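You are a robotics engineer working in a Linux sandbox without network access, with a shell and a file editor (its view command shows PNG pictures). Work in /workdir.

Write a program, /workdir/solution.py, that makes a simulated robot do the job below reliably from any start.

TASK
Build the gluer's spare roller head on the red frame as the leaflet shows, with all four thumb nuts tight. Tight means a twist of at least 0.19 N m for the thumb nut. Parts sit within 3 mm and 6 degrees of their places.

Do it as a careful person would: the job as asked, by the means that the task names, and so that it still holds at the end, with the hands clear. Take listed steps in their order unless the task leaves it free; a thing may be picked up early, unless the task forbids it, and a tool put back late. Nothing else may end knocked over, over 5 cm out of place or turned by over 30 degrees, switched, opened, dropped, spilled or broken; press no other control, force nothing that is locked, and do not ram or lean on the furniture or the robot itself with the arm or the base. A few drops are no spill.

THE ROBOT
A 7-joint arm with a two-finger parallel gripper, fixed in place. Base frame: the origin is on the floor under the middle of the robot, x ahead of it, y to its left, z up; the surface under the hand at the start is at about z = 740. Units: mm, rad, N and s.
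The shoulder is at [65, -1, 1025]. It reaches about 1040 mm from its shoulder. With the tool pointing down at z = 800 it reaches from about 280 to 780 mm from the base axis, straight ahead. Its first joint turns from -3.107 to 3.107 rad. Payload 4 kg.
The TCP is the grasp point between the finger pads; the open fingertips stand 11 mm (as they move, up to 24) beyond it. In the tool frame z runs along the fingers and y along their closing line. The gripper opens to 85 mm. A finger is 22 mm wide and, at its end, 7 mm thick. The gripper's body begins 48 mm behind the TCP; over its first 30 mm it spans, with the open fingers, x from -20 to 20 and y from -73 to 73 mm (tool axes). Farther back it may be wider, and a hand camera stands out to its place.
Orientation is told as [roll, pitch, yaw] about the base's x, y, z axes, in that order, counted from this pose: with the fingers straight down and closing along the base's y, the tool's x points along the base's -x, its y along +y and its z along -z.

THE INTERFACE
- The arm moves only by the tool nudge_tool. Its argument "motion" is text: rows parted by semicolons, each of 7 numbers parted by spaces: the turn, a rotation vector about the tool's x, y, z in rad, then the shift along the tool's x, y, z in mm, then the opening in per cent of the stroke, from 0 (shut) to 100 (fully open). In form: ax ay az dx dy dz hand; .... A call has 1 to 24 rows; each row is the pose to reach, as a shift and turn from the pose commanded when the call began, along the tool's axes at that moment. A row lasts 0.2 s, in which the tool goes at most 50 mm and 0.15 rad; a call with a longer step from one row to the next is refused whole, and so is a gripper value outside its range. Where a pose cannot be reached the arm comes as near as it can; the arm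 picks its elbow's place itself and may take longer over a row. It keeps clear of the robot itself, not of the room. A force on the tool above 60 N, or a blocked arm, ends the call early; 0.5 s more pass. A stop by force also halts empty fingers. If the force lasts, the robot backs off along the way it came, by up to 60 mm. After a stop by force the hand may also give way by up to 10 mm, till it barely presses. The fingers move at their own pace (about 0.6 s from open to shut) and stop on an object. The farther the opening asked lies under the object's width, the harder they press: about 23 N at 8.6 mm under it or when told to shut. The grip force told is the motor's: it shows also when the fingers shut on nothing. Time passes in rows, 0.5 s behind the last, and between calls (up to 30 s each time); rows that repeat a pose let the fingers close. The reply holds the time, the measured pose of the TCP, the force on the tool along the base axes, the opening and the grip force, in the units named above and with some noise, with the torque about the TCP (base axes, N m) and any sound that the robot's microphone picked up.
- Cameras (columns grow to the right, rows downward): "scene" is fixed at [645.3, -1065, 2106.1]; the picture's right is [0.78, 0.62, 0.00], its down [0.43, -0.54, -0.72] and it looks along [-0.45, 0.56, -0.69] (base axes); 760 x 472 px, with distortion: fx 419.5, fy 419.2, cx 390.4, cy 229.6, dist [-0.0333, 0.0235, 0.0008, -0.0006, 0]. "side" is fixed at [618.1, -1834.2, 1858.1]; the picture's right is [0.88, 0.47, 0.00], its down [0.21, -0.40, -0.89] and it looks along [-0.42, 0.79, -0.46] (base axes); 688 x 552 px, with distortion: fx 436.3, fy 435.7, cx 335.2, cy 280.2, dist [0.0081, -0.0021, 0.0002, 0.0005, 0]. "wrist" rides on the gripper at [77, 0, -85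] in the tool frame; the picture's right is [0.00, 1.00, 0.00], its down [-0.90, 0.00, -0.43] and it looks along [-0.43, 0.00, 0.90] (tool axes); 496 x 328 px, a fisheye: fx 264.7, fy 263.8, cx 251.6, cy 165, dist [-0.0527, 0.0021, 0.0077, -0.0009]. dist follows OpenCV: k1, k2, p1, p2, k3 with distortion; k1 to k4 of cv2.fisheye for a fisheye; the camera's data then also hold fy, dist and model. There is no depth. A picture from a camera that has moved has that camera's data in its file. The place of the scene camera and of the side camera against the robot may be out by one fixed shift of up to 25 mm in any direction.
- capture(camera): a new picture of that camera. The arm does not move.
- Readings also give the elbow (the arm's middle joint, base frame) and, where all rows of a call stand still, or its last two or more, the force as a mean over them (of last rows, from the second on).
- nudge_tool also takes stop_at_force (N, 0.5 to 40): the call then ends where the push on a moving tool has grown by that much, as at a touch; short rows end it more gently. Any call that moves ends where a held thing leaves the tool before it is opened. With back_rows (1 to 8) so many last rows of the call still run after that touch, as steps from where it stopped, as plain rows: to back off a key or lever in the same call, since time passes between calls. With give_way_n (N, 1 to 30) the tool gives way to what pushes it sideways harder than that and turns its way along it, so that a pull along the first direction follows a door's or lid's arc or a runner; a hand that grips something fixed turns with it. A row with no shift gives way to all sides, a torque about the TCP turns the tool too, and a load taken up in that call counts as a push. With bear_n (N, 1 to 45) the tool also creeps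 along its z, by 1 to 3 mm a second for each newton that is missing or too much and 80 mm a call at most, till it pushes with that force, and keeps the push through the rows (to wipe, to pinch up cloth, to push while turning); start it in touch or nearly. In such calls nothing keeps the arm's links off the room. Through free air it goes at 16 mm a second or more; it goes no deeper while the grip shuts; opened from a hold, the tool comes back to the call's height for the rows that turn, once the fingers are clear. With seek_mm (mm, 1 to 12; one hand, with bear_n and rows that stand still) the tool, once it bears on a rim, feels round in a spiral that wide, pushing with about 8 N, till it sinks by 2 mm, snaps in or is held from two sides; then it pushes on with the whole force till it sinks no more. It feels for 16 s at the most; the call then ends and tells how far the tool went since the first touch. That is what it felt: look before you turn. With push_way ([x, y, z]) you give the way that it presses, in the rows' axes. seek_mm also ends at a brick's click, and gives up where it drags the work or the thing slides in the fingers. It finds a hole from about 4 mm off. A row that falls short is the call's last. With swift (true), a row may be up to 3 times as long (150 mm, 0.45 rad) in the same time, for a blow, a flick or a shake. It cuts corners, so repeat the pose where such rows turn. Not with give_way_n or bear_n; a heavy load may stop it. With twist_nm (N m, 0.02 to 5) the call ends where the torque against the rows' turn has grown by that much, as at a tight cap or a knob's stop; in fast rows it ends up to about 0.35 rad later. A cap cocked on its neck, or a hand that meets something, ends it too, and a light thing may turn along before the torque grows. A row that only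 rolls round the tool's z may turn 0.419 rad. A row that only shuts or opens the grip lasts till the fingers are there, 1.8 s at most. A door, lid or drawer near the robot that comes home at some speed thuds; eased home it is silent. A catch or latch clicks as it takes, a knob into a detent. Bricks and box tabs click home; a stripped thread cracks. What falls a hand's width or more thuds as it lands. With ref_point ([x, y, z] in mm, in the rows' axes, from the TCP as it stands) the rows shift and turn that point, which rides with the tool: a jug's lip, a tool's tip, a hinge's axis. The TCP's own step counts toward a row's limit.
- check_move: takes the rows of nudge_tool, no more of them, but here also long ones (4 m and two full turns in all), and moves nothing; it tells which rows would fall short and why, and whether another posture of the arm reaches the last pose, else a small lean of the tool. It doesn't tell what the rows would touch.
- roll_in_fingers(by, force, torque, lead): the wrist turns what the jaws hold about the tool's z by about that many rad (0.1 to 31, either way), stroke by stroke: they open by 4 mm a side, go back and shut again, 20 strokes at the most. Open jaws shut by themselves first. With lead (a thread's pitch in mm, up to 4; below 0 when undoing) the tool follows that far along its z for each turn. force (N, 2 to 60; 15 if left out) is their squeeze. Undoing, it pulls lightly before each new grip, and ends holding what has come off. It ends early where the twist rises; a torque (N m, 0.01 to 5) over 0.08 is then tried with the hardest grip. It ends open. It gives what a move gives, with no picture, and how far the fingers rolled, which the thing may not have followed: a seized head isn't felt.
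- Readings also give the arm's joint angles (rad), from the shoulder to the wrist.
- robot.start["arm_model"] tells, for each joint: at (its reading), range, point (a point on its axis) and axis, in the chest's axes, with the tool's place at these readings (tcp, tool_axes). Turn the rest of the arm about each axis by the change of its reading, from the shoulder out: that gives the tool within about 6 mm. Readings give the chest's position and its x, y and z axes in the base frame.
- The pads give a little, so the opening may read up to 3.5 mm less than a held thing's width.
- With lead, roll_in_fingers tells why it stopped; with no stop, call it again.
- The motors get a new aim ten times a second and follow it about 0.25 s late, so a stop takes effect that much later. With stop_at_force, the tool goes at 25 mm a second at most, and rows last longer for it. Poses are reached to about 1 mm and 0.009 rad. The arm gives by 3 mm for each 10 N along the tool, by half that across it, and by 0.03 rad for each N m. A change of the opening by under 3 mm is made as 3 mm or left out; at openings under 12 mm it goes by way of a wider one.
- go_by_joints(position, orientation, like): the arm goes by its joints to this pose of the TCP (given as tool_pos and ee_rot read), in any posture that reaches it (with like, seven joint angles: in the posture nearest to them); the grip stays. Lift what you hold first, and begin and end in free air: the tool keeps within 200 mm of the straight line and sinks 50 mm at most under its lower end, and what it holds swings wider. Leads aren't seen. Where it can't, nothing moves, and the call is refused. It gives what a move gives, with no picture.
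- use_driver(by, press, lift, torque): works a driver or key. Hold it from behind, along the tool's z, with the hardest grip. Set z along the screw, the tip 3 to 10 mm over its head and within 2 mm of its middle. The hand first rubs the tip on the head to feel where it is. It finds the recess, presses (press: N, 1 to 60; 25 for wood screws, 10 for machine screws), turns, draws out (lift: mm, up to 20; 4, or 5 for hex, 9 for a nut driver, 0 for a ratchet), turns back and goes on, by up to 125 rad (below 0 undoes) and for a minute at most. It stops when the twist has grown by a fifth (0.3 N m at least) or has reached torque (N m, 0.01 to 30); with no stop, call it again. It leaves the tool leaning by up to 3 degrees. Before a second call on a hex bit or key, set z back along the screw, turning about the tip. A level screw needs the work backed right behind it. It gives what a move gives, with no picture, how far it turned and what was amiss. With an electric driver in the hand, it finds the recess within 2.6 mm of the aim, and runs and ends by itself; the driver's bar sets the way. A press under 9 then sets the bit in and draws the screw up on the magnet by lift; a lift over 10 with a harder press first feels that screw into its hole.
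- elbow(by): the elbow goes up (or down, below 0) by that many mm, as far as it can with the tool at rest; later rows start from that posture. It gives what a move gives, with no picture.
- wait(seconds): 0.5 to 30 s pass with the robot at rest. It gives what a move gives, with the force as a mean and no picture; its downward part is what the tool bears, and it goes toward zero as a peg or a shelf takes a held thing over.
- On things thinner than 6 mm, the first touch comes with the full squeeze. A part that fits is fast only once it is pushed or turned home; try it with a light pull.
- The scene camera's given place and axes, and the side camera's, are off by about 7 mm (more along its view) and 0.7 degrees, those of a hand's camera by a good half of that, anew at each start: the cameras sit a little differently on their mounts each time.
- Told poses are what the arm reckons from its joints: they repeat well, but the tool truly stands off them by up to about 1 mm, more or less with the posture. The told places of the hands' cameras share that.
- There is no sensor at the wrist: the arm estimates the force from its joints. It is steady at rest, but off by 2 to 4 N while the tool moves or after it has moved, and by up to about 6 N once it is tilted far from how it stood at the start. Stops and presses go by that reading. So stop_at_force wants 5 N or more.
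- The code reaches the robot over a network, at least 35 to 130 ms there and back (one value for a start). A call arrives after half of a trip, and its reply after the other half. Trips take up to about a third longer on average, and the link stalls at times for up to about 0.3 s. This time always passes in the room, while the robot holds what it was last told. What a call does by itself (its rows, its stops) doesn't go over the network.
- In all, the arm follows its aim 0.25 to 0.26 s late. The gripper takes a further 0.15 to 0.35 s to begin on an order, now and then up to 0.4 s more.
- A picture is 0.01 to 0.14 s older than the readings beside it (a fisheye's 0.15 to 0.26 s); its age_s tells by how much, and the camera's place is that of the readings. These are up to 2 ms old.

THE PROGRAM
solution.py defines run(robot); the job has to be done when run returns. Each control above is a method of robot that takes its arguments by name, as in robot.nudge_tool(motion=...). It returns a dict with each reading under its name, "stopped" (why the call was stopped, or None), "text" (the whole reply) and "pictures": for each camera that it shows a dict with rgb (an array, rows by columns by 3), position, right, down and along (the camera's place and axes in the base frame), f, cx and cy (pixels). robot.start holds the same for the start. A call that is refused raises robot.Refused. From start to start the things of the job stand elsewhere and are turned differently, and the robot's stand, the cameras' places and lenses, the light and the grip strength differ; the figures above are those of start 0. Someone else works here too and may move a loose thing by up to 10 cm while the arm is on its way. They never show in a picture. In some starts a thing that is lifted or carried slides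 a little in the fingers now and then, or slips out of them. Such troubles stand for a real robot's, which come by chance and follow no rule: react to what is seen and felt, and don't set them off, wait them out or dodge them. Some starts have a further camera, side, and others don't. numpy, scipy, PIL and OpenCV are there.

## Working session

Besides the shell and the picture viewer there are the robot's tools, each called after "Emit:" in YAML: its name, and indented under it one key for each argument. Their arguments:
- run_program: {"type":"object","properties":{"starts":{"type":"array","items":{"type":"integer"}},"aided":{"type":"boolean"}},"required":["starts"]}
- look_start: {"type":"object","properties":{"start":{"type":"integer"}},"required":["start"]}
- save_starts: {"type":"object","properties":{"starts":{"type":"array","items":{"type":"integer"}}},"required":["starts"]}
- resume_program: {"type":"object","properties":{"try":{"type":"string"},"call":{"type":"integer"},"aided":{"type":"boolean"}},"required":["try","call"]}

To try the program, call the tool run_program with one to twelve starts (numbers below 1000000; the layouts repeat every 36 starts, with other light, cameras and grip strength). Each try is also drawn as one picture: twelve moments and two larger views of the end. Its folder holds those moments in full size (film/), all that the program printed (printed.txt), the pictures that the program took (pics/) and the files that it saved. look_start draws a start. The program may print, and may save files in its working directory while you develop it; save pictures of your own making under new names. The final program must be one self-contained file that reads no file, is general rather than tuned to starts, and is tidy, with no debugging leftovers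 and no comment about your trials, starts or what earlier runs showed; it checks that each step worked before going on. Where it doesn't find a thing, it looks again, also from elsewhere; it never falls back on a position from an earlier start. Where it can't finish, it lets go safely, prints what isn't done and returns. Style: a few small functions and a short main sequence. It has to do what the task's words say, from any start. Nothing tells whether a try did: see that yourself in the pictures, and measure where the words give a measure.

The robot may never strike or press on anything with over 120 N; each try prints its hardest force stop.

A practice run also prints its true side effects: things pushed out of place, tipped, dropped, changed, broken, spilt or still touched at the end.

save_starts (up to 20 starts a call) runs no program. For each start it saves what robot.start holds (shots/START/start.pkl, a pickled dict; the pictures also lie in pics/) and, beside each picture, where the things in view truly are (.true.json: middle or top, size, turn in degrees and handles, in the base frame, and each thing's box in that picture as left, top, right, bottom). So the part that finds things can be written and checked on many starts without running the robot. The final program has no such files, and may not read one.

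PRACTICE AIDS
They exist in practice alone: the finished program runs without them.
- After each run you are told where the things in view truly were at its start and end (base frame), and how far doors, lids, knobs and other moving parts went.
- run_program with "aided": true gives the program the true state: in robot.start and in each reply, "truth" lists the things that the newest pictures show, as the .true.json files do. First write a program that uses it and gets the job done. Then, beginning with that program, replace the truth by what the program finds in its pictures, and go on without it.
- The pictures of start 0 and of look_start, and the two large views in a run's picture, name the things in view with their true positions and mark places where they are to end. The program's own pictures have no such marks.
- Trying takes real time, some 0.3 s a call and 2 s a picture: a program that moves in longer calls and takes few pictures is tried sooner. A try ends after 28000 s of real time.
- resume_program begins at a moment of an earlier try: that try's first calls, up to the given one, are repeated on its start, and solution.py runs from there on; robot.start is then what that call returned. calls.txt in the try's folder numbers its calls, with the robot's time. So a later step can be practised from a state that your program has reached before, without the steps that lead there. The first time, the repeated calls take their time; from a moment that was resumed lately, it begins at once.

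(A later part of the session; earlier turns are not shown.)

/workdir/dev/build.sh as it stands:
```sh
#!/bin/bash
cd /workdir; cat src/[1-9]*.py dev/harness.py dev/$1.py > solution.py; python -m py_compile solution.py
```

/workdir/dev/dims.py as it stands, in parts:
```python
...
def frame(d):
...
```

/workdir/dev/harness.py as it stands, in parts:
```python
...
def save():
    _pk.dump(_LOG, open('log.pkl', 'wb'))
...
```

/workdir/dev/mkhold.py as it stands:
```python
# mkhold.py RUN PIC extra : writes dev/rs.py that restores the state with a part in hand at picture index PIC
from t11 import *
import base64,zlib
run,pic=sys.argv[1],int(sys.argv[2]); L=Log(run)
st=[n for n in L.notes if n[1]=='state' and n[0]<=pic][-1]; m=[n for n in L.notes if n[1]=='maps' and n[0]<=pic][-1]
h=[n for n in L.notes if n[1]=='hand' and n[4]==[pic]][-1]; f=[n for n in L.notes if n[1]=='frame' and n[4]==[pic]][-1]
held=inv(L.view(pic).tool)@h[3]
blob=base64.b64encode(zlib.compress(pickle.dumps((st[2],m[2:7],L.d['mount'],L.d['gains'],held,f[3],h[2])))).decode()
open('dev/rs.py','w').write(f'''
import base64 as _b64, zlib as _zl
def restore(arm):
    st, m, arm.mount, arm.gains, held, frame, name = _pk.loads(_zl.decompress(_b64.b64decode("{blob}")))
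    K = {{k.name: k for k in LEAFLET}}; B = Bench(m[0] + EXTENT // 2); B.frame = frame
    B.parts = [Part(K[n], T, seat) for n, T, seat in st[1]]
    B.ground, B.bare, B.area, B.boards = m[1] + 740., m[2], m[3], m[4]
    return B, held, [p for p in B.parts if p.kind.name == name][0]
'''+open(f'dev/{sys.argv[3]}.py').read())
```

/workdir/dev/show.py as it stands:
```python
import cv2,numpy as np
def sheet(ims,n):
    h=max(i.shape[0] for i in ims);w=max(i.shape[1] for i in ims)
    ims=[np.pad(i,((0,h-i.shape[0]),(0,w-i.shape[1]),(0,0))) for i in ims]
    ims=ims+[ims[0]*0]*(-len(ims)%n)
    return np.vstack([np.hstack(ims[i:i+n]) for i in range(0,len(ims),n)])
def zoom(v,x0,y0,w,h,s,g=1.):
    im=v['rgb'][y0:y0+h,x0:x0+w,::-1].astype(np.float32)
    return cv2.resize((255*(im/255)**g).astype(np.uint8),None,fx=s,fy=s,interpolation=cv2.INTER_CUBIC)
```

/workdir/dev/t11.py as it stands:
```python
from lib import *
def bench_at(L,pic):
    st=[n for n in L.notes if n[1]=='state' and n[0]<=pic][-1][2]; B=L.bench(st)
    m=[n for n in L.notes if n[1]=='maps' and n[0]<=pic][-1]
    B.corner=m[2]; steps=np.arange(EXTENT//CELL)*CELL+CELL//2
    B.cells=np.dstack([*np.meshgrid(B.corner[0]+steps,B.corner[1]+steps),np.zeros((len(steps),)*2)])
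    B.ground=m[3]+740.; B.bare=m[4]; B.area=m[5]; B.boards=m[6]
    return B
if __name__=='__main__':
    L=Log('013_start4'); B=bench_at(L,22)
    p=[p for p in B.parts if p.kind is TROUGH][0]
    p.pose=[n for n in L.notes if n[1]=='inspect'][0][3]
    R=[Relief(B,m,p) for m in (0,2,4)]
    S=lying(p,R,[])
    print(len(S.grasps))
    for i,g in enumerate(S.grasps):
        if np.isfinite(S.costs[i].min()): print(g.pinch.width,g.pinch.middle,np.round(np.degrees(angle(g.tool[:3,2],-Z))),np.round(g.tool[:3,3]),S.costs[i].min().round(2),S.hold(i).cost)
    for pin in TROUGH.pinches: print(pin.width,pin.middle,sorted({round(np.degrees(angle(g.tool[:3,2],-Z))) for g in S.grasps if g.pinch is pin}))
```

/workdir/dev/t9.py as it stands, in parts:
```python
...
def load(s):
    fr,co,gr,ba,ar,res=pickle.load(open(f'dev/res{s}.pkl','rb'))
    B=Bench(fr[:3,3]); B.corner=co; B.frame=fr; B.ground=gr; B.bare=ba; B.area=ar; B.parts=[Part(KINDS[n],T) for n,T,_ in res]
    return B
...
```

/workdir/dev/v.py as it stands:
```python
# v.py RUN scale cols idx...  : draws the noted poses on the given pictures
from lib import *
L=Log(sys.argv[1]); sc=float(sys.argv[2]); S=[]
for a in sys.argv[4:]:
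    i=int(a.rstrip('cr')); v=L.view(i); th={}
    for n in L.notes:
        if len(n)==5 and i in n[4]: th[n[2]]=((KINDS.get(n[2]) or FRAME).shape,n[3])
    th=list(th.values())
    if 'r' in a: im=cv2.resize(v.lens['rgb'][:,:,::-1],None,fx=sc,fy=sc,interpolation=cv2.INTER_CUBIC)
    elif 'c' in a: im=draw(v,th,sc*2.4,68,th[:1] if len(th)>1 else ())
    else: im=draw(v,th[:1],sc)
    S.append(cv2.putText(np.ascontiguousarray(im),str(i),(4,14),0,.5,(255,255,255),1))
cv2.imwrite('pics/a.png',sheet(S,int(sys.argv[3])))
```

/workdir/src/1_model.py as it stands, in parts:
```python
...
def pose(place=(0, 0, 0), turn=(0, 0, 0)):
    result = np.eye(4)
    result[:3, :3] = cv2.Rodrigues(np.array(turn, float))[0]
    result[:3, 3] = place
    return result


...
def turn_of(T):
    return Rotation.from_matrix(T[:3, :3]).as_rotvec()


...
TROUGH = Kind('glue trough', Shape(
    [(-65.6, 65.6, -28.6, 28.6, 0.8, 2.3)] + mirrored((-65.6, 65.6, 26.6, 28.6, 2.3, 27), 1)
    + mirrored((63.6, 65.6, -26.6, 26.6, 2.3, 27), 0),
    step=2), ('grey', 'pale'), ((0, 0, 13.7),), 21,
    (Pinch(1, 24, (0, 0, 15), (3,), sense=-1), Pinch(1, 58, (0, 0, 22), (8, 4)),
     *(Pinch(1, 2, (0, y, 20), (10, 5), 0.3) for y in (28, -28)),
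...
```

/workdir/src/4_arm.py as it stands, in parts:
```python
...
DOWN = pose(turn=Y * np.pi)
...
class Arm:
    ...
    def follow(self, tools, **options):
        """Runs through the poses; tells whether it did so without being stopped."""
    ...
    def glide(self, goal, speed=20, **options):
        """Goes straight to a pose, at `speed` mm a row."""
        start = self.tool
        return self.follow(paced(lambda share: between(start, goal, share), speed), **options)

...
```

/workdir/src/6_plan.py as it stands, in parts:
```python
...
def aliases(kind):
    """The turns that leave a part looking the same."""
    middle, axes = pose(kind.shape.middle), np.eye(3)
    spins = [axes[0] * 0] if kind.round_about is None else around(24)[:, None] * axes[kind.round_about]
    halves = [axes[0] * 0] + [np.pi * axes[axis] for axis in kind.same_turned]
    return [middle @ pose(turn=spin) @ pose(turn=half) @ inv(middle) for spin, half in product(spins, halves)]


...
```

Emit:
resume_program:
  try: "021_start5"
  call: 122

```text
start 5: the program ran to its end; ended at 299 s after 62 calls; force stops 0; side effects: head trough is still touched; picture: runs/022_start5/film.png
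truly, at the start (base frame, mm): roller frame middle [420.0, 381.0, 823.0], turned -134.0 degrees; glue trough middle [812.0, 194.0, 762.0], turned -45.0 degrees; short bearing block middle [294.0, 480.0, 760.0], turned -111.0 degrees; tall bearing block middle [130.0, 590.0, 773.0], turned -72.0 degrees; keeper block middle [164.0, 449.0, 758.0], turned 148.0 degrees; green buffer middle [227.0, 493.0, 758.0], turned 41.0 degrees; bridge bar middle [108.0, 549.0, 763.0], turned 46.0 degrees; short bearing block middle [575.0, 186.0, 760.0], turned -45.0 degrees; tall bearing block middle [581.0, 71.0, 773.0], turned 173.0 degrees; keeper block middle [637.0, 6.0, 759.0], turned -140.0 degrees; green buffer middle [595.0, 141.0, 758.0], turned 69.0 degrees; bridge bar middle [527.0, 138.0, 763.0], turned 45.0 degrees; ribbed glue roller middle [278.0, 594.0, 775.0], turned -44.0 degrees; chrome roller middle [698.0, 182.0, 775.0], turned -45.0 degrees; brass feed plate middle [333.0, 710.0, 760.0], turned -42.0 degrees; stripper comb middle [753.0, 354.0, 753.0], turned -94.0 degrees
truly, at the end (base frame, mm): roller frame middle [420.0, 381.0, 823.0], turned -134.0 degrees; glue trough middle [422.0, 380.0, 779.0], turned -134.0 degrees; short bearing block middle [294.0, 480.0, 760.0], turned -111.0 degrees; tall bearing block middle [130.0, 590.0, 773.0], turned -72.0 degrees; keeper block middle [164.0, 449.0, 758.0], turned 148.0 degrees; green buffer middle [227.0, 493.0, 758.0], turned 41.0 degrees; bridge bar middle [108.0, 549.0, 763.0], turned 46.0 degrees; short bearing block middle [575.0, 186.0, 760.0], turned -45.0 degrees; tall bearing block middle [581.0, 71.0, 773.0], turned 173.0 degrees; keeper block middle [637.0, 6.0, 759.0], turned -140.0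 degrees; green buffer middle [595.0, 141.0, 758.0], turned 69.0 degrees; bridge bar middle [527.0, 138.0, 763.0], turned 45.0 degrees; ribbed glue roller middle [278.0, 594.0, 775.0], turned -44.0 degrees; chrome roller middle [698.0, 182.0, 775.0], turned -45.0 degrees; brass feed plate middle [333.0, 710.0, 760.0], turned -42.0 degrees; stripper comb middle [753.0, 354.0, 753.0], turned -94.0 degrees
start [-0.8  0.8 11.9] [-0.11  0.11 -0.2 ]
first p0 tool [-0.7  0.7 11.7] trough [ 0.3  1.1 12.4] [-0.5 -0.9  0.2] e0.66 [0.0, 0.5, -1.3] 29.7
stopped in row 23: the force on the tool changed by as much as was asked; the commanded pose now lies on the row's line, as far along as the tool got [-0.3, -0.3, -0.4] [0.09, -0.03, 0.16]
(0, 0) p1 tool [ 0.1 -0.3  3.4] trough [0.1 0.6 4.4] [ 0.1  2.  -0.4] e0.63 [-0.4, -0.4, -0.9] 29.7
  up p2 tool [ 0.1  0.2 10.8] trough [ 0.3  1.4 10.8] [1.  1.3 0.2] e0.53 [-0.3, -0.1, -1.3] 29.7
stopped in row 22: the force on the tool changed by as much as was asked; the commanded pose now lies on the row's line, as far along as the tool got [0.1, -0.7, 0.7] [0.16, -0.02, 0.13]
(-1.2, 0) p3 tool [-1.  -0.6  3.4] trough [-1.   0.7  4.1] [ 0.5  1.6 -0.2] e0.57 [-0.5, -1.4, 2.6] 29.7
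  up p4 tool [-1.3  0.5  9.8] trough [-0.6  1.2  9.5] [0.7 0.7 0.3] e0.57 [-0.8, -0.5, -1.2] 29.7
stopped in row 21: the force on the tool changed by as much as was asked; the commanded pose now lies on the row's line, as far along as the tool got [1.0, 0.6, 1.3] [-0.03, -0.1, 0.29]
(1.2, 0) p5 tool [ 0.4 -0.6  3.4] trough [1.5 1.6 4.8] [ 1.6 -0.9 -0.2] e0.67 [0.1, 1.7, 1.0] 29.7
  up p6 tool [ 1.8  0.3 10.3] trough [2.2 1.9 9.9] [ 1.5  0.4 -0.2] e0.55 [-0.1, -0.7, -0.5] 29.7
stopped in row 21: the force on the tool changed by as much as was asked; the commanded pose now lies on the row's line, as far along as the tool got [-1.8, 0.4, 0.2] [0.09, -0.19, -0.04]
(0, 1) p7 tool [0.6 0.1 4.5] trough [0.9 2.4 4.9] [ 1.3  0.3 -0.2] e0.50 [-0.6, -0.3, 0.1] 29.7
  up p8 tool [-0.1  0.9 10.5] trough [ 0.5  2.8 10.1] [ 0.6 -0.3 -0.2] e0.51 [-0.6, -0.9, -1.7] 29.7
stopped in row 21: the force on the tool changed by as much as was asked; the commanded pose now lies on the row's line, as far along as the tool got [-0.1, 0.4, -0.5] [-0.19, -0.01, -0.05]
(0, -1) p9 tool [ 0.  -1.   4.2] trough [1.1 0.6 3.5] [ 0.4 -0.4 -0.2] e0.50 [-0.1, 0.3, -0.7] 29.7
  up p10 tool [-0.2 -0.8 10.1] trough [0.8 1.  9.5] [ 0.5 -0.2  0.3] e0.53 [-0.1, 0.1, -1.9] 29.7
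stopped in row 23: the force on the tool changed by as much as was asked; the commanded pose now lies on the row's line, as far along as the tool got [-0.4, -0.1, 0.7] [0.09, 0.1, 0.15]
(0, 0) p11 tool [-0.6 -0.5  3.9] trough [0.5 1.8 3.7] [ 0.3 -0.3 -0.2] e0.47 [-0.5, 0.0, 0.6] 29.7
  up p12 tool [ 0.4 -0.2 10.7] trough [ 1.2  1.6 10.2] [ 0.4 -0.2 -0.2] e0.52 [-0.7, 0.6, -1.1] 29.7
```

```bash
cd /workdir && python dev/v.py 022_start5 1.9 2 1r 7r 9r 12r
```

```text
(no output)
```

View /workdir/pics/a.png

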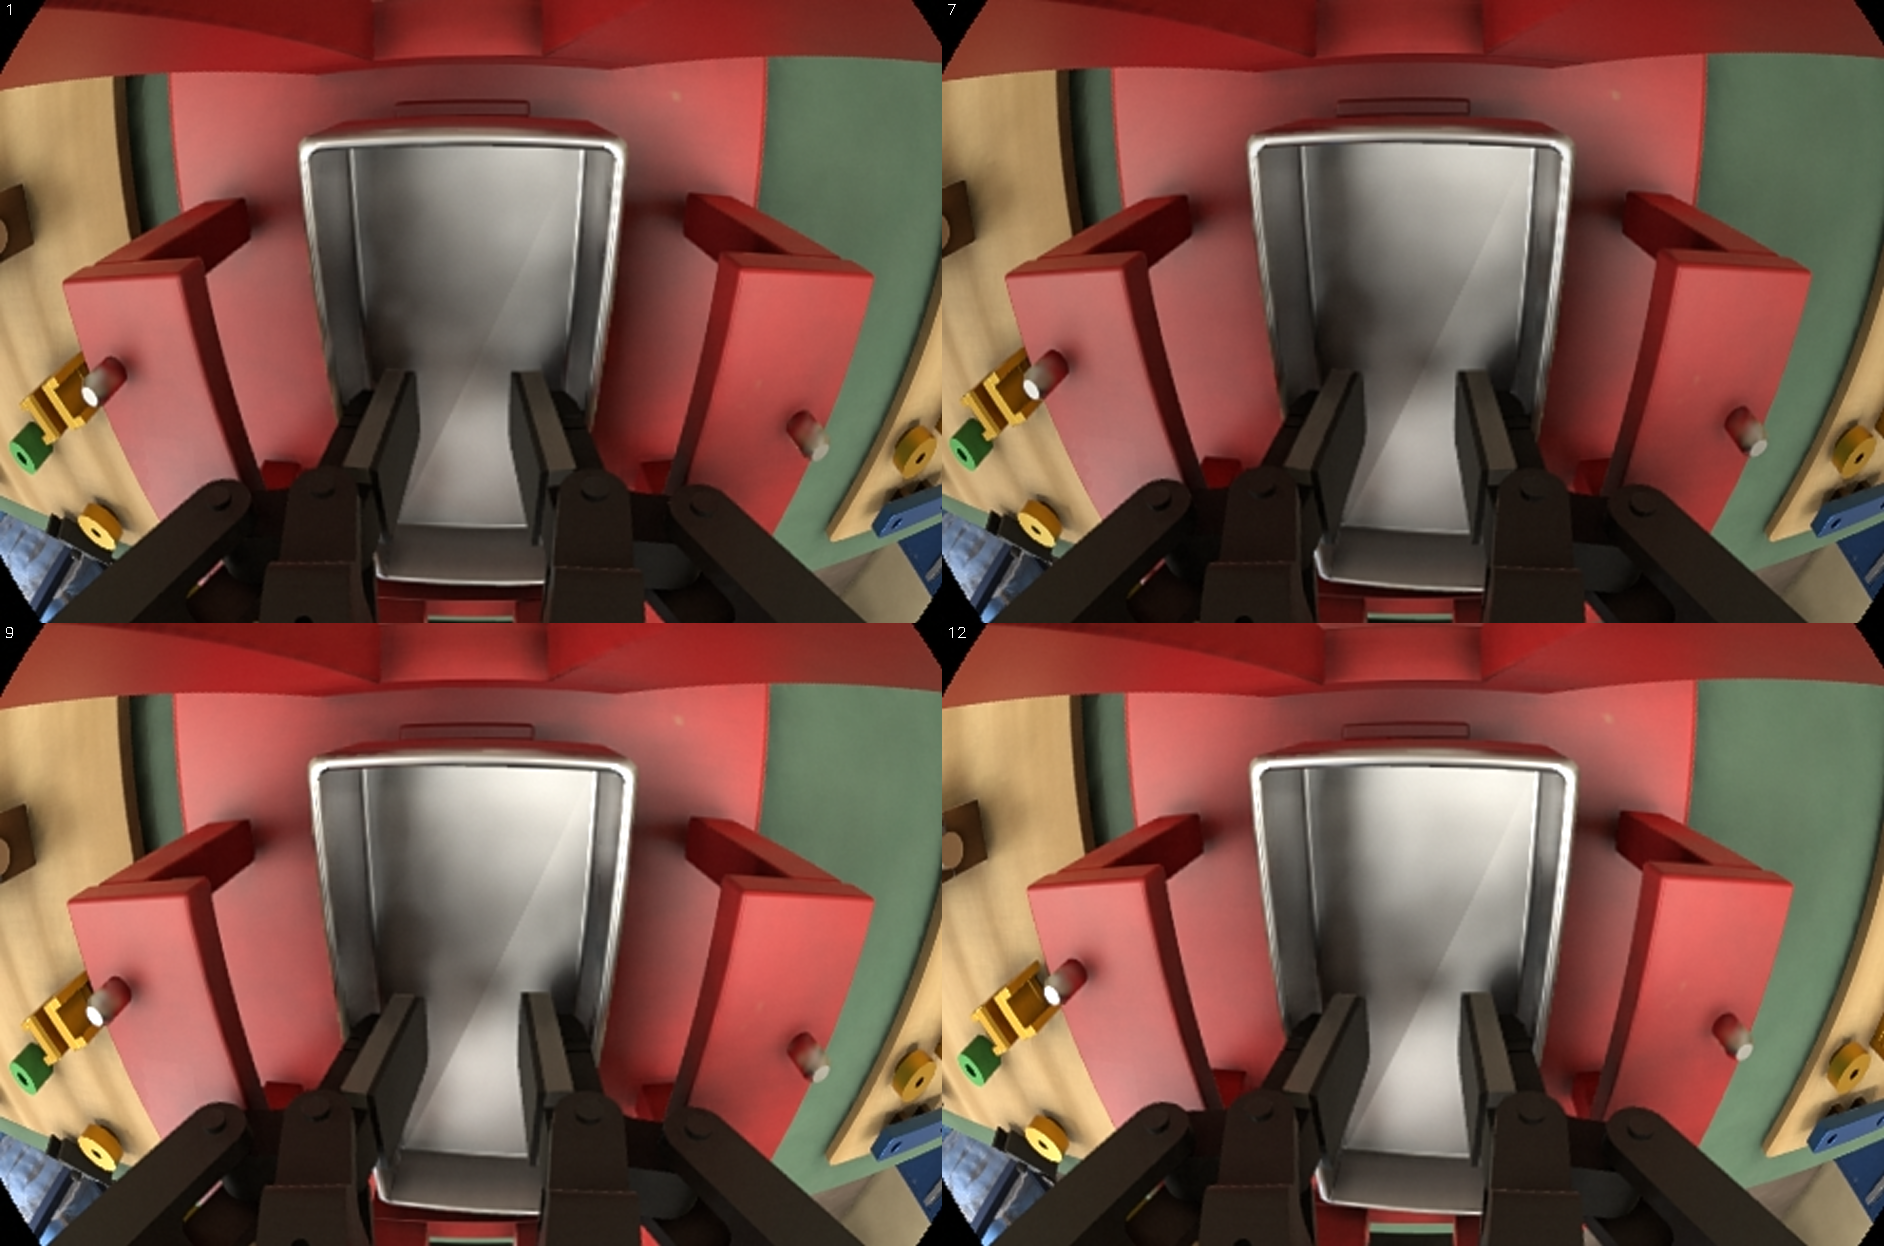

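```bash
cd /workdir && cat > dev/x7.py <<'EOF'
def run(robot):
    try:
        arm=Arm(robot); B,held,part=restore(arm); arm.opening=30
        seat=B.frame@pose(TROUGH.seats[0])
        goal=min((seat@a@inv(held) for a in aliases(TROUGH)),key=lambda g:norm(g-arm.tool))
        def at(x,y,z): return pose(B.frame[:3,:3]@(x,y,z))@goal
        def where(): return ' '.join('%.2f'%v for v in np.r_[(arm.tool-goal)[:3,3]@B.frame[:3,:3],np.degrees(turn_of(inv(goal)@arm.tool))])
        print('start',where(),arm.reply['tool_pos'],arm.reply['ee_rot'])
        for i in range(4): arm.follow([arm.tool]); print('still',where())
        for i in range(6): arm.glide(at(0,0,20)); print('settle',where())
        for i in range(3): arm.follow([arm.tool]); print('still',where())
        for z in range(19,9,-1): arm.follow([pose(-Z)@arm.tool]); print('open',z,where())
        for z in range(20,9,-1): arm.glide(at(0,0,z)); print('closed',z,where())
        for i in range(8): arm.follow([pose(B.frame[:3,1]*0.25)@arm.tool]); print('y+',where())
        for i in range(8): arm.follow([pose(-B.frame[:3,1]*0.25)@arm.tool]); print('y-',where())
    finally: save()
EOF
python dev/mkhold.py 021_start5 23 x7 && dev/build.sh rs
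```

```text
(no output)
```

Emit:
resume_program:
  try: "021_start5"
  call: 122

```text
start 5: the program ran to its end; ended at 266 s after 50 calls; force stops 0; side effects: head trough is still touched; picture: runs/023_start5/film.png
truly, at the start (base frame, mm): roller frame middle [420.0, 381.0, 823.0], turned -134.0 degrees; glue trough middle [812.0, 194.0, 762.0], turned -45.0 degrees; short bearing block middle [294.0, 480.0, 760.0], turned -111.0 degrees; tall bearing block middle [130.0, 590.0, 773.0], turned -72.0 degrees; keeper block middle [164.0, 449.0, 758.0], turned 148.0 degrees; green buffer middle [227.0, 493.0, 758.0], turned 41.0 degrees; bridge bar middle [108.0, 549.0, 763.0], turned 46.0 degrees; short bearing block middle [575.0, 186.0, 760.0], turned -45.0 degrees; tall bearing block middle [581.0, 71.0, 773.0], turned 173.0 degrees; keeper block middle [637.0, 6.0, 759.0], turned -140.0 degrees; green buffer middle [595.0, 141.0, 758.0], turned 69.0 degrees; bridge bar middle [527.0, 138.0, 763.0], turned 45.0 degrees; ribbed glue roller middle [278.0, 594.0, 775.0], turned -44.0 degrees; chrome roller middle [698.0, 182.0, 775.0], turned -45.0 degrees; brass feed plate middle [333.0, 710.0, 760.0], turned -42.0 degrees; stripper comb middle [753.0, 354.0, 753.0], turned -94.0 degrees
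truly, at the end (base frame, mm): roller frame middle [420.0, 381.0, 823.0], turned -134.0 degrees; glue trough middle [420.0, 380.0, 777.0], turned -134.0 degrees; short bearing block middle [294.0, 480.0, 760.0], turned -111.0 degrees; tall bearing block middle [130.0, 590.0, 773.0], turned -72.0 degrees; keeper block middle [164.0, 449.0, 758.0], turned 148.0 degrees; green buffer middle [227.0, 493.0, 758.0], turned 41.0 degrees; bridge bar middle [108.0, 549.0, 763.0], turned 46.0 degrees; short bearing block middle [575.0, 186.0, 760.0], turned -45.0 degrees; tall bearing block middle [581.0, 71.0, 773.0], turned 173.0 degrees; keeper block middle [637.0, 6.0, 759.0], turned -140.0 degrees; green buffer middle [595.0, 141.0, 758.0], turned 69.0 degrees; bridge bar middle [527.0, 138.0, 763.0], turned 45.0 degrees; ribbed glue roller middle [278.0, 594.0, 775.0], turned -44.0 degrees; chrome roller middle [698.0, 182.0, 775.0], turned -45.0 degrees; brass feed plate middle [333.0, 710.0, 760.0], turned -42.0 degrees; stripper comb middle [753.0, 354.0, 753.0], turned -94.0 degrees
start -0.85 0.81 11.86 -0.11 0.11 -0.20 [420.9, 381.2, 801.8] [0.002, 0.004, -2.339]
still -0.71 0.66 11.66 -0.11 -0.00 -0.20
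still -0.71 0.66 11.66 -0.11 -0.00 -0.20
still -0.78 0.73 11.66 -0.11 -0.00 -0.20
still -0.71 0.66 11.66 -0.11 -0.00 -0.20
settle -0.35 0.87 20.16 -0.11 -0.06 0.26
settle 0.97 -0.35 19.96 0.17 0.11 -0.03
settle -0.22 -0.12 19.66 0.17 0.11 -0.03
settle -0.23 -0.26 20.16 -0.29 -0.00 -0.02
settle -0.37 -0.12 19.96 0.23 0.06 -0.03
settle -0.08 0.30 20.06 -0.29 -0.00 -0.02
still 0.21 0.58 20.16 -0.29 -0.00 -0.02
still 0.28 0.51 20.06 -0.29 -0.00 -0.02
still 0.28 0.51 20.06 -0.29 -0.00 -0.02
open 19 0.28 0.51 18.36 -0.29 -0.11 -0.03
open 18 0.21 0.44 18.16 -0.29 -0.00 -0.02
open 17 0.14 0.37 16.26 -0.29 -0.11 -0.03
open 16 0.14 0.37 16.16 -0.29 -0.00 -0.02
open 15 0.35 0.58 14.16 -0.29 -0.11 -0.03
open 14 0.28 0.51 13.96 -0.29 -0.00 -0.02
open 13 0.63 0.29 12.16 -0.29 -0.11 -0.03
open 12 0.49 0.29 12.16 -0.29 -0.00 -0.02
open 11 0.42 0.36 10.16 -0.29 -0.11 -0.03
open 10 0.35 0.44 10.06 -0.29 -0.00 -0.02
closed 20 0.27 -0.06 19.16 0.23 -0.12 -0.02
closed 19 0.20 -0.13 19.26 0.23 -0.12 -0.02
closed 18 -0.51 -0.26 17.86 -0.29 -0.29 -0.03
closed 17 -0.14 0.94 17.76 0.12 0.40 -0.03
closed 16 0.19 -0.83 14.96 -0.29 -0.17 -0.03
closed 15 -0.64 0.31 15.26 0.17 -0.12 -0.02
closed 14 0.63 0.15 14.26 0.11 0.40 0.03
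closed 13 0.20 0.01 12.56 -0.17 -0.23 0.09
closed 12 -0.64 0.31 11.96 0.23 -0.11 0.09
closed 11 -0.16 -0.76 11.26 -0.40 0.17 -0.02
closed 10 0.77 0.29 10.56 0.23 -0.11 0.09
y+ 0.50 0.86 9.86 0.17 -0.23 -0.02
y+ 0.57 0.79 9.86 0.17 -0.23 -0.02
y+ 0.50 0.86 9.86 0.17 -0.12 -0.02
y+ 0.50 0.86 9.86 0.17 -0.23 -0.02
y+ 0.57 0.93 9.86 0.17 -0.23 -0.02
y+ 0.79 1.84 9.46 0.17 -0.12 -0.02
y+ 0.86 1.77 9.46 0.17 -0.23 -0.02
y+ 0.86 1.77 9.46 0.17 -0.23 -0.02
y- 0.86 1.77 9.46 0.17 -0.23 -0.02
y- 0.86 1.77 9.46 0.17 -0.23 -0.02
y- 0.86 1.77 9.46 0.17 -0.23 -0.02
y- 0.71 0.64 10.06 0.17 -0.23 -0.02
y- 0.49 0.72 10.26 0.17 -0.12 -0.02
y- 0.49 0.72 10.16 0.17 -0.23 -0.02
y- 0.64 0.72 10.16 0.17 -0.23 -0.02
y- 0.57 0.79 10.16 0.17 -0.23 -0.02
```

```bash
cd /workdir && cat > dev/x7.py <<'EOF'
def run(robot):
    R=[]
    def go(tag,*rows):
        r=robot.nudge_tool(motion='; '.join(' '.join('%.5f'%v for v in row)+' 35.3' for row in rows))
        R.append((tag,np.array(rows[-1],float),r['tool_pos'],r['ee_rot'],r['joint angles']))
    E=np.eye(6)
    try:
        go('up',-10*E[5],-20*E[5])
        for i in (3,4,5):
            for s in (1,-1):
                for k in range(14): go('t%d'%i,s*0.25*E[i])
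        for i in (0,2):
            for s in (1,-1):
                for k in range(10): go('r%d'%i,s*0.0015*E[i])
        for k in range(6):
            go('big',-4*E[5]); go('big',4*E[5])
        for k in range(8):
            go('hop',-4*E[5]+0.2*E[4],0.2*E[4])
        for k in range(8):
            go('hop',-4*E[5]-0.2*E[3],-0.2*E[3])
    finally: _pk.dump(R,open('r.pkl','wb'))
EOF
python dev/mkhold.py 021_start5 23 x7 && dev/build.sh rs
```

```text
(no output)
```

Emit:
resume_program:
  try: "021_start5"
  call: 122

```text
start 5: the program ran to its end; ended at 347 s after 153 calls; force stops 0; side effects: head trough is still touched; picture: runs/024_start5/film.png
truly, at the start (base frame, mm): roller frame middle [420.0, 381.0, 823.0], turned -134.0 degrees; glue trough middle [812.0, 194.0, 762.0], turned -45.0 degrees; short bearing block middle [294.0, 480.0, 760.0], turned -111.0 degrees; tall bearing block middle [130.0, 590.0, 773.0], turned -72.0 degrees; keeper block middle [164.0, 449.0, 758.0], turned 148.0 degrees; green buffer middle [227.0, 493.0, 758.0], turned 41.0 degrees; bridge bar middle [108.0, 549.0, 763.0], turned 46.0 degrees; short bearing block middle [575.0, 186.0, 760.0], turned -45.0 degrees; tall bearing block middle [581.0, 71.0, 773.0], turned 173.0 degrees; keeper block middle [637.0, 6.0, 759.0], turned -140.0 degrees; green buffer middle [595.0, 141.0, 758.0], turned 69.0 degrees; bridge bar middle [527.0, 138.0, 763.0], turned 45.0 degrees; ribbed glue roller middle [278.0, 594.0, 775.0], turned -44.0 degrees; chrome roller middle [698.0, 182.0, 775.0], turned -45.0 degrees; brass feed plate middle [333.0, 710.0, 760.0], turned -42.0 degrees; stripper comb middle [753.0, 354.0, 753.0], turned -94.0 degrees
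truly, at the end (base frame, mm): roller frame middle [420.0, 381.0, 823.0], turned -134.0 degrees; glue trough middle [421.0, 379.0, 799.0], turned -135.0 degrees; short bearing block middle [294.0, 480.0, 760.0], turned -111.0 degrees; tall bearing block middle [130.0, 590.0, 773.0], turned -72.0 degrees; keeper block middle [164.0, 449.0, 758.0], turned 148.0 degrees; green buffer middle [227.0, 493.0, 758.0], turned 41.0 degrees; bridge bar middle [108.0, 549.0, 763.0], turned 46.0 degrees; short bearing block middle [575.0, 186.0, 760.0], turned -45.0 degrees; tall bearing block middle [581.0, 71.0, 773.0], turned 173.0 degrees; keeper block middle [637.0, 6.0, 759.0], turned -140.0 degrees; green buffer middle [595.0, 141.0, 758.0], turned 69.0 degrees; bridge bar middle [527.0, 138.0, 763.0], turned 45.0 degrees; ribbed glue roller middle [278.0, 594.0, 775.0], turned -44.0 degrees; chrome roller middle [698.0, 182.0, 775.0], turned -45.0 degrees; brass feed plate middle [333.0, 710.0, 760.0], turned -42.0 degrees; stripper comb middle [753.0, 354.0, 753.0], turned -94.0 degrees
```

```bash
cd /workdir && cat > dev/t23.py <<'EOF'
from lib import *
R=pickle.load(open(f'runs/{sys.argv[1]}/r.pkl','rb'))
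def T(r): return pose(r[2],Rotation.from_euler('xyz',r[3]).as_rotvec())@DOWN
T0=T(R[0]); C=np.eye(4); last=np.array(R[0][4])
for r in R[1:]:
    C=C@pose(r[1][3:],r[1][:3]); M=inv(T0)@T(r); j=np.array(r[4])
    print(r[0],'c',*['%5.2f'%v for v in C[:3,3]],*['%2.0f'%v for v in turn_of(C)*1000],'| m',*['%5.2f'%v for v in M[:3,3]],*['%2.0f'%v for v in turn_of(M)*1000],'|',*(['%d'%round(v) for v in (j-last)*1000] if abs(j-last).max()>0.0011 else [])); last=j
EOF
python dev/t23.py 024_start5 | sed 's/ 0.00/ 0/g; s/-0.00/ 0/g; s/  */ /g'
```

```text
t3 c 0.25 0 0 0 0 0 | m 0.07 0.07 0.10 0 -2 -0 | 0 0 0 -2 0 0 0
t3 c 0.50 0 0 0 0 0 | m 0.07 0.07 0.10 0 -2 -0 | 0 0 0 2 0 0 0
t3 c 0.75 0 0 0 0 0 | m 0 0 0.10 0 -2 -0 |
t3 c 1.00 0 0 0 0 0 | m 0.99 0.30 -0.60 0 -2 -0 | 0 2 0 -5 0 3 0
t3 c 1.25 0 0 0 0 0 | m 0.85 0.16 0.20 0 -2 -0 |
t3 c 1.50 0 0 0 0 0 | m 0.92 0.23 0.10 0 -2 -0 |
t3 c 1.75 0 0 0 0 0 | m 0.92 0.23 0 0 -2 -0 |
t3 c 2.00 0 0 0 0 0 | m 0.85 0.16 0 0 -2 -0 |
t3 c 2.25 0 0 0 0 0 | m 1.97 0.60 0.21 0 -2 -0 | 0 3 0 -4 0 2 2
t3 c 2.50 0 0 0 0 0 | m 1.83 0.60 0.41 0 -2 -0 | 0 0 0 0 0 -2 0
t3 c 2.75 0 0 0 0 0 | m 1.99 -0.53 -0.09 0 -2 -0 | 2 -1 0 -2 0 2 -2
t3 c 3.00 0 0 0 0 0 | m 1.99 -0.39 -0.19 0 -2 -0 |
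t3 c 3.25 0 0 0 0 0 | m 1.99 -0.39 -0.09 0 -2 -0 |
t3 c 3.50 0 0 0 0 0 | m 2.97 -0.23 0.11 0 -2 -0 | 0 3 0 -3 0 2 0
t3 c 3.25 0 0 0 0 0 | m 2.90 -0.30 0.21 0 -2 -0 |
t3 c 3.00 0 0 0 0 0 | m 2.13 -0.39 -0.29 0 -2 -0 | 0 -3 0 5 0 -2 0
t3 c 2.75 0 0 0 0 0 | m 2.27 -0.38 -0.39 0 -2 -0 | 0 0 0 -2 0 2 0
t3 c 2.50 0 0 0 0 0 | m 2.27 -0.38 -0.29 0 -2 -0 |
t3 c 2.25 0 0 0 0 0 | m 2.27 -0.38 -0.39 0 -2 -0 |
t3 c 2.00 0 0 0 0 0 | m 2.27 -0.38 -0.39 0 -2 -0 |
t3 c 1.75 0 0 0 0 0 | m 0.91 0.51 0.20 0 -2 -0 | -2 -2 0 7 0 -5 0
t3 c 1.50 0 0 0 0 0 | m 1.05 0.37 0 0 -2 -0 |
t3 c 1.25 0 0 0 0 0 | m 1.05 0.37 0.10 0 -2 -0 |
t3 c 1.00 0 0 0 0 0 | m 1.05 0.37 0.10 0 -2 -0 |
t3 c 0.75 0 0 0 0 0 | m 1.05 0.37 0.10 0 -2 -0 |
t3 c 0.50 0 0 0 0 0 | m 1.05 0.37 0.10 0 -2 -0 |
t3 c 0.25 0 0 0 0 0 | m -0.21 0.21 -0.60 0 -2 -0 | 0 -2 0 3 0 -1 0
t3 c 0 0 0 0 0 0 | m -0.21 0.21 -0.20 0 -2 -0 |
t4 c 0 0.25 0 0 0 0 | m -0.21 0.21 -0.20 0 -2 -0 |
t4 c 0 0.50 0 0 0 0 | m -0.21 0.21 -0.30 0 -2 -0 |
t4 c 0 0.75 0 0 0 0 | m -0.21 0.21 -0.20 0 -2 -0 |
t4 c 0 1.00 0 0 0 0 | m -0.38 1.20 0.30 0 -2 -0 | -1 0 0 2 0 -2 2
t4 c 0 1.25 0 0 0 0 | m -0.45 1.12 0.40 0 -2 -0 |
t4 c 0 1.50 0 0 0 0 | m -0.45 1.12 0.40 0 -2 -0 |
t4 c 0 1.75 0 0 0 0 | m -0.45 1.12 0.40 0 -2 -0 |
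t4 c 0 2.00 0 0 0 0 | m -0.45 1.12 0.40 0 -2 -0 |
t4 c 0 2.25 0 0 0 0 | m -0.61 2.39 -0.30 0 -2 -0 | -2 -2 0 2 0 0 2
t4 c 0 2.50 0 0 0 0 | m -0.60 2.25 -0.30 0 -2 -0 | 0 0 0 -2 0 0 0
t4 c 0 2.75 0 0 0 0 | m -0.60 2.25 -0.30 0 -2 -0 |
t4 c 0 3.00 0 0 0 0 | m -0.60 2.25 -0.30 0 -2 -0 |
t4 c 0 3.25 0 0 0 0 | m 0.45 2.34 0.11 0 -2 -0 | 0 4 0 -4 0 2 0
t4 c 0 3.50 0 0 0 0 | m 0.32 2.20 0.11 0 -2 -0 | 0 0 0 2 0 0 0
t4 c 0 3.25 0 0 0 0 | m 0.39 2.27 0.01 0 -2 -0 | 0 0 0 -2 0 0 0
t4 c 0 3.00 0 0 0 0 | m 0.39 2.27 0.01 0 -2 -0 |
t4 c 0 2.75 0 0 0 0 | m 0.39 2.27 0.01 0 -2 -0 | 0 0 0 2 0 0 0
t4 c 0 2.50 0 0 0 0 | m 0.39 2.27 0.01 0 -2 -0 |
t4 c 0 2.25 0 0 0 0 | m 0.39 2.27 0.01 0 -2 -0 |
t4 c 0 2.00 0 0 0 0 | m 0.39 2.27 0.01 0 -2 -0 |
t4 c 0 1.75 0 0 0 0 | m -0.51 1.19 -0.40 0 -2 -0 | 2 -4 0 2 0 0 -2
t4 c 0 1.50 0 0 0 0 | m -0.44 1.27 -0.30 0 -2 -0 | 0 2 0 0 0 0 0
t4 c 0 1.25 0 0 0 0 | m -0.44 1.27 -0.30 0 -2 -0 |
t4 c 0 1.00 0 0 0 0 | m -0.44 1.27 -0.30 0 -2 -0 |
t4 c 0 0.75 0 0 0 0 | m -0.14 0 -0.10 0 -2 -0 | 1 0 0 0 0 -2 -2
t4 c 0 0.50 0 0 0 0 | m -0.21 0.07 0.10 0 -2 -0 |
t4 c 0 0.25 0 0 0 0 | m -0.21 0.07 0 0 -2 -0 |
t4 c 0 0 0 0 0 0 | m -0.14 0.14 0 0 -2 -0 |
t5 c 0 0 0.25 0 0 0 | m -0.21 0.07 0 0 -2 -0 |
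t5 c 0 0 0.50 0 0 0 | m -0.21 0.07 0 0 -2 -0 |
t5 c 0 0 0.75 0 0 0 | m -0.21 0.07 0.40 0 -2 -0 |
t5 c 0 0 1.00 0 0 0 | m -0.22 0.21 0.50 0 -2 -0 | 0 2 0 0 0 0 0
t5 c 0 0 1.25 0 0 0 | m -0.15 0.28 0.80 0 -2 -0 | 0 0 0 0 0 -2 0
t5 c 0 0 1.50 0 0 0 | m -0.22 0.21 0.90 0 -2 -0 |
t5 c 0 0 1.75 0 0 0 | m -0.15 0.28 1.10 0 -2 -0 |
t5 c 0 0 2.00 0 0 0 | m -0.29 0.28 1.30 0 -2 -0 | 0 0 0 0 0 -2 0
t5 c 0 0 2.25 0 0 0 | m -0.15 0.28 1.40 0 0 0 |
t5 c 0 0 2.50 0 0 0 | m -0.30 0.27 2.00 0 -2 -0 | 0 2 0 2 0 0 0
t5 c 0 0 2.75 0 0 0 | m -0.30 0.27 1.90 0 -2 -0 |
t5 c 0 0 3.00 0 0 0 | m -0.30 0.27 2.30 0 -2 -0 |
t5 c 0 0 3.25 0 0 0 | m -0.30 0.27 2.40 0 -2 -0 |
t5 c 0 0 3.50 0 0 0 | m -0.22 0.06 2.70 0 -2 -0 |
t5 c 0 0 3.25 0 0 0 | m -0.22 0.06 2.80 0 -2 -0 |
t5 c 0 0 3.00 0 0 0 | m -0.22 0.06 2.70 0 -2 -0 |
t5 c 0 0 2.75 0 0 0 | m -0.22 0.06 2.20 0 -2 -0 |
t5 c 0 0 2.50 0 0 0 | m -0.22 0.20 2.10 0 -2 -0 |
t5 c 0 0 2.25 0 0 0 | m -0.22 0.20 2.20 0 -2 -0 |
t5 c 0 0 2.00 0 0 0 | m -0.22 0.21 1.60 0 -2 -0 | 0 -2 -1 0 0 1 0
t5 c 0 0 1.75 0 0 0 | m -0.22 0.35 1.40 0 -2 -0 |
t5 c 0 0 1.50 0 0 0 | m -0.22 0.35 1.50 0 -2 -0 |
t5 c 0 0 1.25 0 0 0 | m -0.22 0.35 0.90 0 -2 -0 | 0 0 0 -2 0 2 0
t5 c 0 0 1.00 0 0 0 | m -0.22 0.35 0.90 0 -2 -0 |
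t5 c 0 0 0.75 0 0 0 | m -0.22 0.35 1.00 0 -2 -0 |
t5 c 0 0 0.50 0 0 0 | m -0.22 0.21 0.30 0 -2 -0 | 0 -2 0 0 0 2 0
t5 c 0 0 0.25 0 0 0 | m -0.22 0.21 0.30 0 -2 -0 |
t5 c 0 0 0 0 0 0 | m -0.29 0.28 0.40 0 -2 -0 |
r0 c 0 0 0 2 0 0 | m -0.29 0.28 0.40 0 -2 -0 |
r0 c 0 0 0 3 0 0 | m -0.29 0.28 0.40 0 -2 -0 |
r0 c 0 0 0 4 0 0 | m -0.29 0.28 0.40 0 -2 -0 |
r0 c 0 0 0 6 0 0 | m -0.36 0.21 -0.20 9 -1 0 | -8 -2 -6 2 -6 -4 9
r0 c 0 0 0 8 0 0 | m -0.22 0.35 -0.20 9 1 -0 |
r0 c 0 0 0 9 0 0 | m -0.29 0.28 -0.20 9 -1 0 |
r0 c 0 0 0 10 0 0 | m -0.29 0.28 -0.20 9 -1 0 |
r0 c 0 0 0 12 0 0 | m -0.29 0.28 -0.20 9 -1 0 |
r0 c 0 0 0 13 0 0 | m -0.29 0.28 -0.20 9 -1 0 |
r0 c 0 0 0 15 0 0 | m -0.36 0.49 0.20 17 1 -0 | -9 2 -7 3 -5 -3 7
r0 c 0 0 0 13 0 0 | m -0.29 0.42 0.20 18 3 -0 | 0 0 2 0 0 -2 0
r0 c 0 0 0 12 0 0 | m -0.29 0.42 0.20 18 3 -0 |
r0 c 0 0 0 10 0 0 | m -0.29 0.42 0.20 18 3 -0 |
r0 c 0 0 0 9 0 0 | m -0.36 0.35 -0.60 9 -1 0 | 9 -2 5 -3 5 7 -7
r0 c 0 0 0 8 0 0 | m -0.36 0.35 -0.60 9 -1 0 |
r0 c 0 0 0 6 0 0 | m -0.43 0.28 -0.60 9 -1 0 |
r0 c 0 0 0 4 0 0 | m -0.43 0.28 -0.60 9 -1 0 |
r0 c 0 0 0 3 0 0 | m -0.50 0.35 -0.60 9 -1 0 |
r0 c 0 0 0 2 0 0 | m -0.36 0.49 -0.20 -0 -2 1 | 8 2 6 -2 6 2 -9
r0 c 0 0 0 0 0 0 | m -0.43 0.28 -0.10 0 -2 -0 |
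r2 c 0 0 0 0 -0 1 | m -0.50 0.49 -0.50 -0 -2 9 | 2 0 3 0 -2 2 -7
r2 c 0 0 0 0 -0 3 | m -0.29 0.28 -0.50 -0 -2 9 |
r2 c 0 0 0 0 -0 4 | m -0.43 0.28 -0.30 -0 -2 9 |
r2 c 0 0 0 0 -0 6 | m -0.43 0.28 -0.40 -0 -2 9 |
r2 c 0 0 0 0 -0 8 | m -0.43 0.28 -0.40 -0 -2 9 | 0 0 -2 0 0 0 0
r2 c 0 0 0 0 -0 9 | m -0.43 0.28 -0.30 -0 -2 9 | 0 0 2 0 0 0 0
r2 c 0 0 0 0 -0 10 | m -0.22 0.35 0.10 -0 -3 17 | 2 0 2 0 -2 -2 -7
r2 c 0 0 0 0 -0 12 | m -0.29 0.42 0.30 -0 -3 17 |
r2 c 0 0 0 0 -0 13 | m -0.29 0.42 0.20 -0 -3 17 |
r2 c 0 0 0 0 -0 15 | m -0.29 0.42 0.20 -0 -3 17 |
r2 c 0 0 0 0 -0 13 | m -0.29 0.42 0.20 -0 -3 17 |
r2 c 0 0 0 0 -0 12 | m -0.29 0.42 0.20 -0 -3 17 |
r2 c 0 0 0 0 -0 10 | m -0.29 0.42 0.20 -0 -3 17 |
r2 c 0 0 0 0 -0 9 | m -0.29 0.42 0.20 -0 -3 17 |
r2 c 0 0 0 0 -0 8 | m -0.29 0.42 -0.30 -0 -2 8 | -2 0 -4 -2 2 2 7
r2 c 0 0 0 0 -0 6 | m -0.29 0.56 -0.40 -0 -2 8 |
r2 c 0 0 0 0 -0 5 | m -0.36 0.49 -0.30 -0 -2 8 | 0 0 2 0 0 0 0
r2 c 0 0 0 0 -0 3 | m -0.36 0.49 -0.30 -0 -2 8 | 0 0 -2 0 0 0 0
r2 c 0 0 0 0 -0 2 | m -0.36 0.49 -0.30 -0 -2 8 |
r2 c 0 0 0 0 -0 0 | m -0.36 0.49 -0.30 -0 -2 8 | 0 0 2 0 0 0 0
big c 0 0 -4.00 0 -0 0 | m -0.41 0.28 -4.30 -0 -2 8 | -2 -7 -2 -2 -2 8 2
big c 0 0 0 0 -0 0 | m -0.15 0.28 -0.20 -0 -2 8 | 2 7 2 2 2 -8 -2
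big c 0 0 -4.00 0 -0 0 | m -0.13 0.15 -4.00 -0 -2 8 | 0 -5 -2 -3 -2 8 2
big c 0 0 0 0 -0 0 | m -0.29 0.56 0.20 -0 -2 8 | 0 5 2 3 2 -8 -2
big c 0 0 -4.00 0 -0 0 | m -0.13 0.29 -4.30 -0 -2 8 | 0 -5 -2 -3 -2 8 2
big c 0 0 0 0 -0 0 | m -0.08 0.49 -0.10 -0 -2 8 | 0 5 2 3 2 -7 -2
big c 0 0 -4.00 0 -0 0 | m 0.01 0.43 -4.20 -0 -2 8 | 0 -5 -2 -3 -2 7 2
big c 0 0 0 0 -0 0 | m -0.08 0.49 -0.20 -0 -2 8 | 0 5 2 3 2 -8 -2
big c 0 0 -4.00 0 -0 0 | m -0.06 0.22 -4.10 -0 -2 8 | -2 -7 -2 -3 -2 8 2
big c 0 0 0 0 -0 0 | m -0.36 0.49 0.10 -0 -2 8 | 2 7 2 3 2 -8 -2
big c 0 0 -4.00 0 -0 0 | m -0.20 0.50 -4.00 -0 -2 8 | -2 -5 -2 -2 -2 7 2
big c 0 0 0 0 -0 0 | m -0.15 0.56 0.10 -0 -2 8 | 2 5 2 2 2 -7 -2
hop c 0 0.20 0 0 -0 0 | m -0.23 0.63 0.60 -0 -2 8 | 0 2 0 0 0 0 0
hop c 0 0.40 0 0 -0 0 | m 0.41 0.71 0.30 -0 -2 8 | 0 0 0 -2 0 0 0
hop c 0 0.60 0 0 -0 0 | m -0.43 0.56 0.10 -0 -2 8 | 0 -2 0 4 0 0 0
hop c 0 0.80 0 0 -0 0 | m -0.51 0.77 -0.10 -0 -2 8 |
hop c 0 1.00 0 0 -0 0 | m -0.09 0.92 0.20 -0 -2 8 | -2 0 0 -2 0 0 2
hop c 0 1.20 0 0 -0 0 | m -0.02 0.99 0.60 -0 -2 8 | 0 2 0 0 0 0 0
hop c 0 1.40 0 0 -0 0 | m -0.16 1.27 0.10 -0 -2 8 |
hop c 0 1.60 0 0 -0 0 | m -0.23 1.20 0 -0 -2 8 | 0 -2 0 0 0 0 0
hop c -0.20 1.60 0 0 -0 0 | m -0.09 1.20 -0.30 -0 -2 8 | 0 0 -2 0 0 0 0
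hop c -0.40 1.60 0 0 -0 0 | m -0.59 1.40 -0.20 -0 -2 8 |
hop c -0.60 1.60 0 0 -0 0 | m -0.38 1.48 0 -0 -2 8 | 0 0 2 0 0 0 0
hop c -0.80 1.60 0 0 -0 0 | m -0.66 1.47 0.50 -0 -2 8 | 0 2 0 2 0 -2 0
hop c -1.00 1.60 0 0 -0 0 | m -0.80 1.47 0.20 -0 -2 8 | -1 -2 -2 2 0 0 0
hop c -1.20 1.60 0 0 -0 0 | m -0.73 1.54 -0.20 -0 -2 8 | 0 -2 0 0 0 0 0
hop c -1.40 1.60 0 0 -0 0 | m -1.30 1.68 -0.20 -0 -2 8 |
hop c -1.60 1.60 0 0 -0 0 | m -1.09 1.75 0.20 -0 -2 8 |
```

```bash
cd /workdir && cat > dev/x7.py <<'EOF'
def run(robot):
    R=[]
    def go(tag,*rows,**k):
        r=robot.nudge_tool(motion='; '.join(' '.join('%.5f'%v for v in row)+' 35.3' for row in rows),**k)
        R.append((tag,np.array(rows[-1],float),r['tool_pos'],r['ee_rot'],r['joint angles']))
    E=np.eye(6); rng=np.random.default_rng(0)
    try:
        go('up',-10*E[5],-20*E[5],-35*E[5])
        for k in range(5): go('rx',0.03*E[0],0.0022*E[0])
        for k in range(5): go('rz',0.03*E[2],0.0022*E[2])
        for k in range(4): go('rzh',-4*E[5]-0.0022*E[2],-0.0022*E[2])
        c=np.zeros(6)
        for h in (1.5,3,6):
          for k in range(10):
            n=np.r_[0,0,0,rng.uniform(-1,1,2),0]; d=n-c; c=n
            go('hop%g'%h,d-h*E[5],d)
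            if k%2:
                v=(0.5,1,2,0.5,1)[k//2]
                go('dn%g'%v,*[E[5]*z for z in np.arange(v,6.01,v)],stop_at_force=8)
                go('back',-6*E[5])
    finally: _pk.dump(R,open('r.pkl','wb'))
EOF
python dev/mkhold.py 021_start5 23 x7 && dev/build.sh rs
cat > dev/t23.py <<'EOF'
from lib import *
R=pickle.load(open(f'runs/{sys.argv[1]}/r.pkl','rb'))
def T(r): return pose(r[2],Rotation.from_euler('xyz',r[3]).as_rotvec())@DOWN
T0=T(R[0]); C=np.eye(4); last=np.array(R[0][4])
for r in R[1:]:
    C=C@pose(r[1][3:],r[1][:3]); M=inv(T0)@T(r); j=np.array(r[4])
    print(r[0],'err',*['%5.2f'%v for v in (M-C)[:3,3]],'|',*(['%2.0f'%v for v in np.r_[turn_of(C),turn_of(M)]*1000] if r[0][0]=='r' else [])); last=j
EOF
```

```text
(no output)
```

Emit:
resume_program:
  try: "021_start5"
  call: 122

```text
start 5: the program ran to its end; ended at 314 s after 75 calls; force stops 0; side effects: head trough is still touched; picture: runs/025_start5/film.png
truly, at the start (base frame, mm): roller frame middle [420.0, 381.0, 823.0], turned -134.0 degrees; glue trough middle [812.0, 194.0, 762.0], turned -45.0 degrees; short bearing block middle [294.0, 480.0, 760.0], turned -111.0 degrees; tall bearing block middle [130.0, 590.0, 773.0], turned -72.0 degrees; keeper block middle [164.0, 449.0, 758.0], turned 148.0 degrees; green buffer middle [227.0, 493.0, 758.0], turned 41.0 degrees; bridge bar middle [108.0, 549.0, 763.0], turned 46.0 degrees; short bearing block middle [575.0, 186.0, 760.0], turned -45.0 degrees; tall bearing block middle [581.0, 71.0, 773.0], turned 173.0 degrees; keeper block middle [637.0, 6.0, 759.0], turned -140.0 degrees; green buffer middle [595.0, 141.0, 758.0], turned 69.0 degrees; bridge bar middle [527.0, 138.0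, 763.0], turned 45.0 degrees; ribbed glue roller middle [278.0, 594.0, 775.0], turned -44.0 degrees; chrome roller middle [698.0, 182.0, 775.0], turned -45.0 degrees; brass feed plate middle [333.0, 710.0, 760.0], turned -42.0 degrees; stripper comb middle [753.0, 354.0, 753.0], turned -94.0 degrees
truly, at the end (base frame, mm): roller frame middle [420.0, 381.0, 823.0], turned -134.0 degrees; glue trough middle [419.0, 382.0, 814.0], turned -135.0 degrees; short bearing block middle [294.0, 480.0, 760.0], turned -111.0 degrees; tall bearing block middle [130.0, 590.0, 773.0], turned -72.0 degrees; keeper block middle [164.0, 449.0, 758.0], turned 148.0 degrees; green buffer middle [227.0, 493.0, 758.0], turned 41.0 degrees; bridge bar middle [108.0, 549.0, 763.0], turned 46.0 degrees; short bearing block middle [575.0, 186.0, 760.0], turned -45.0 degrees; tall bearing block middle [581.0, 71.0, 773.0], turned 173.0 degrees; keeper block middle [637.0, 6.0, 759.0], turned -140.0 degrees; green buffer middle [595.0, 141.0, 758.0], turned 69.0 degrees; bridge bar middle [527.0, 138.0, 763.0], turned 45.0 degrees; ribbed glue roller middle [278.0, 594.0, 775.0], turned -44.0 degrees; chrome roller middle [698.0, 182.0, 775.0], turned -45.0 degrees; brass feed plate middle [333.0, 710.0, 760.0], turned -42.0 degrees; stripper comb middle [753.0, 354.0, 753.0], turned -94.0 degrees
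```

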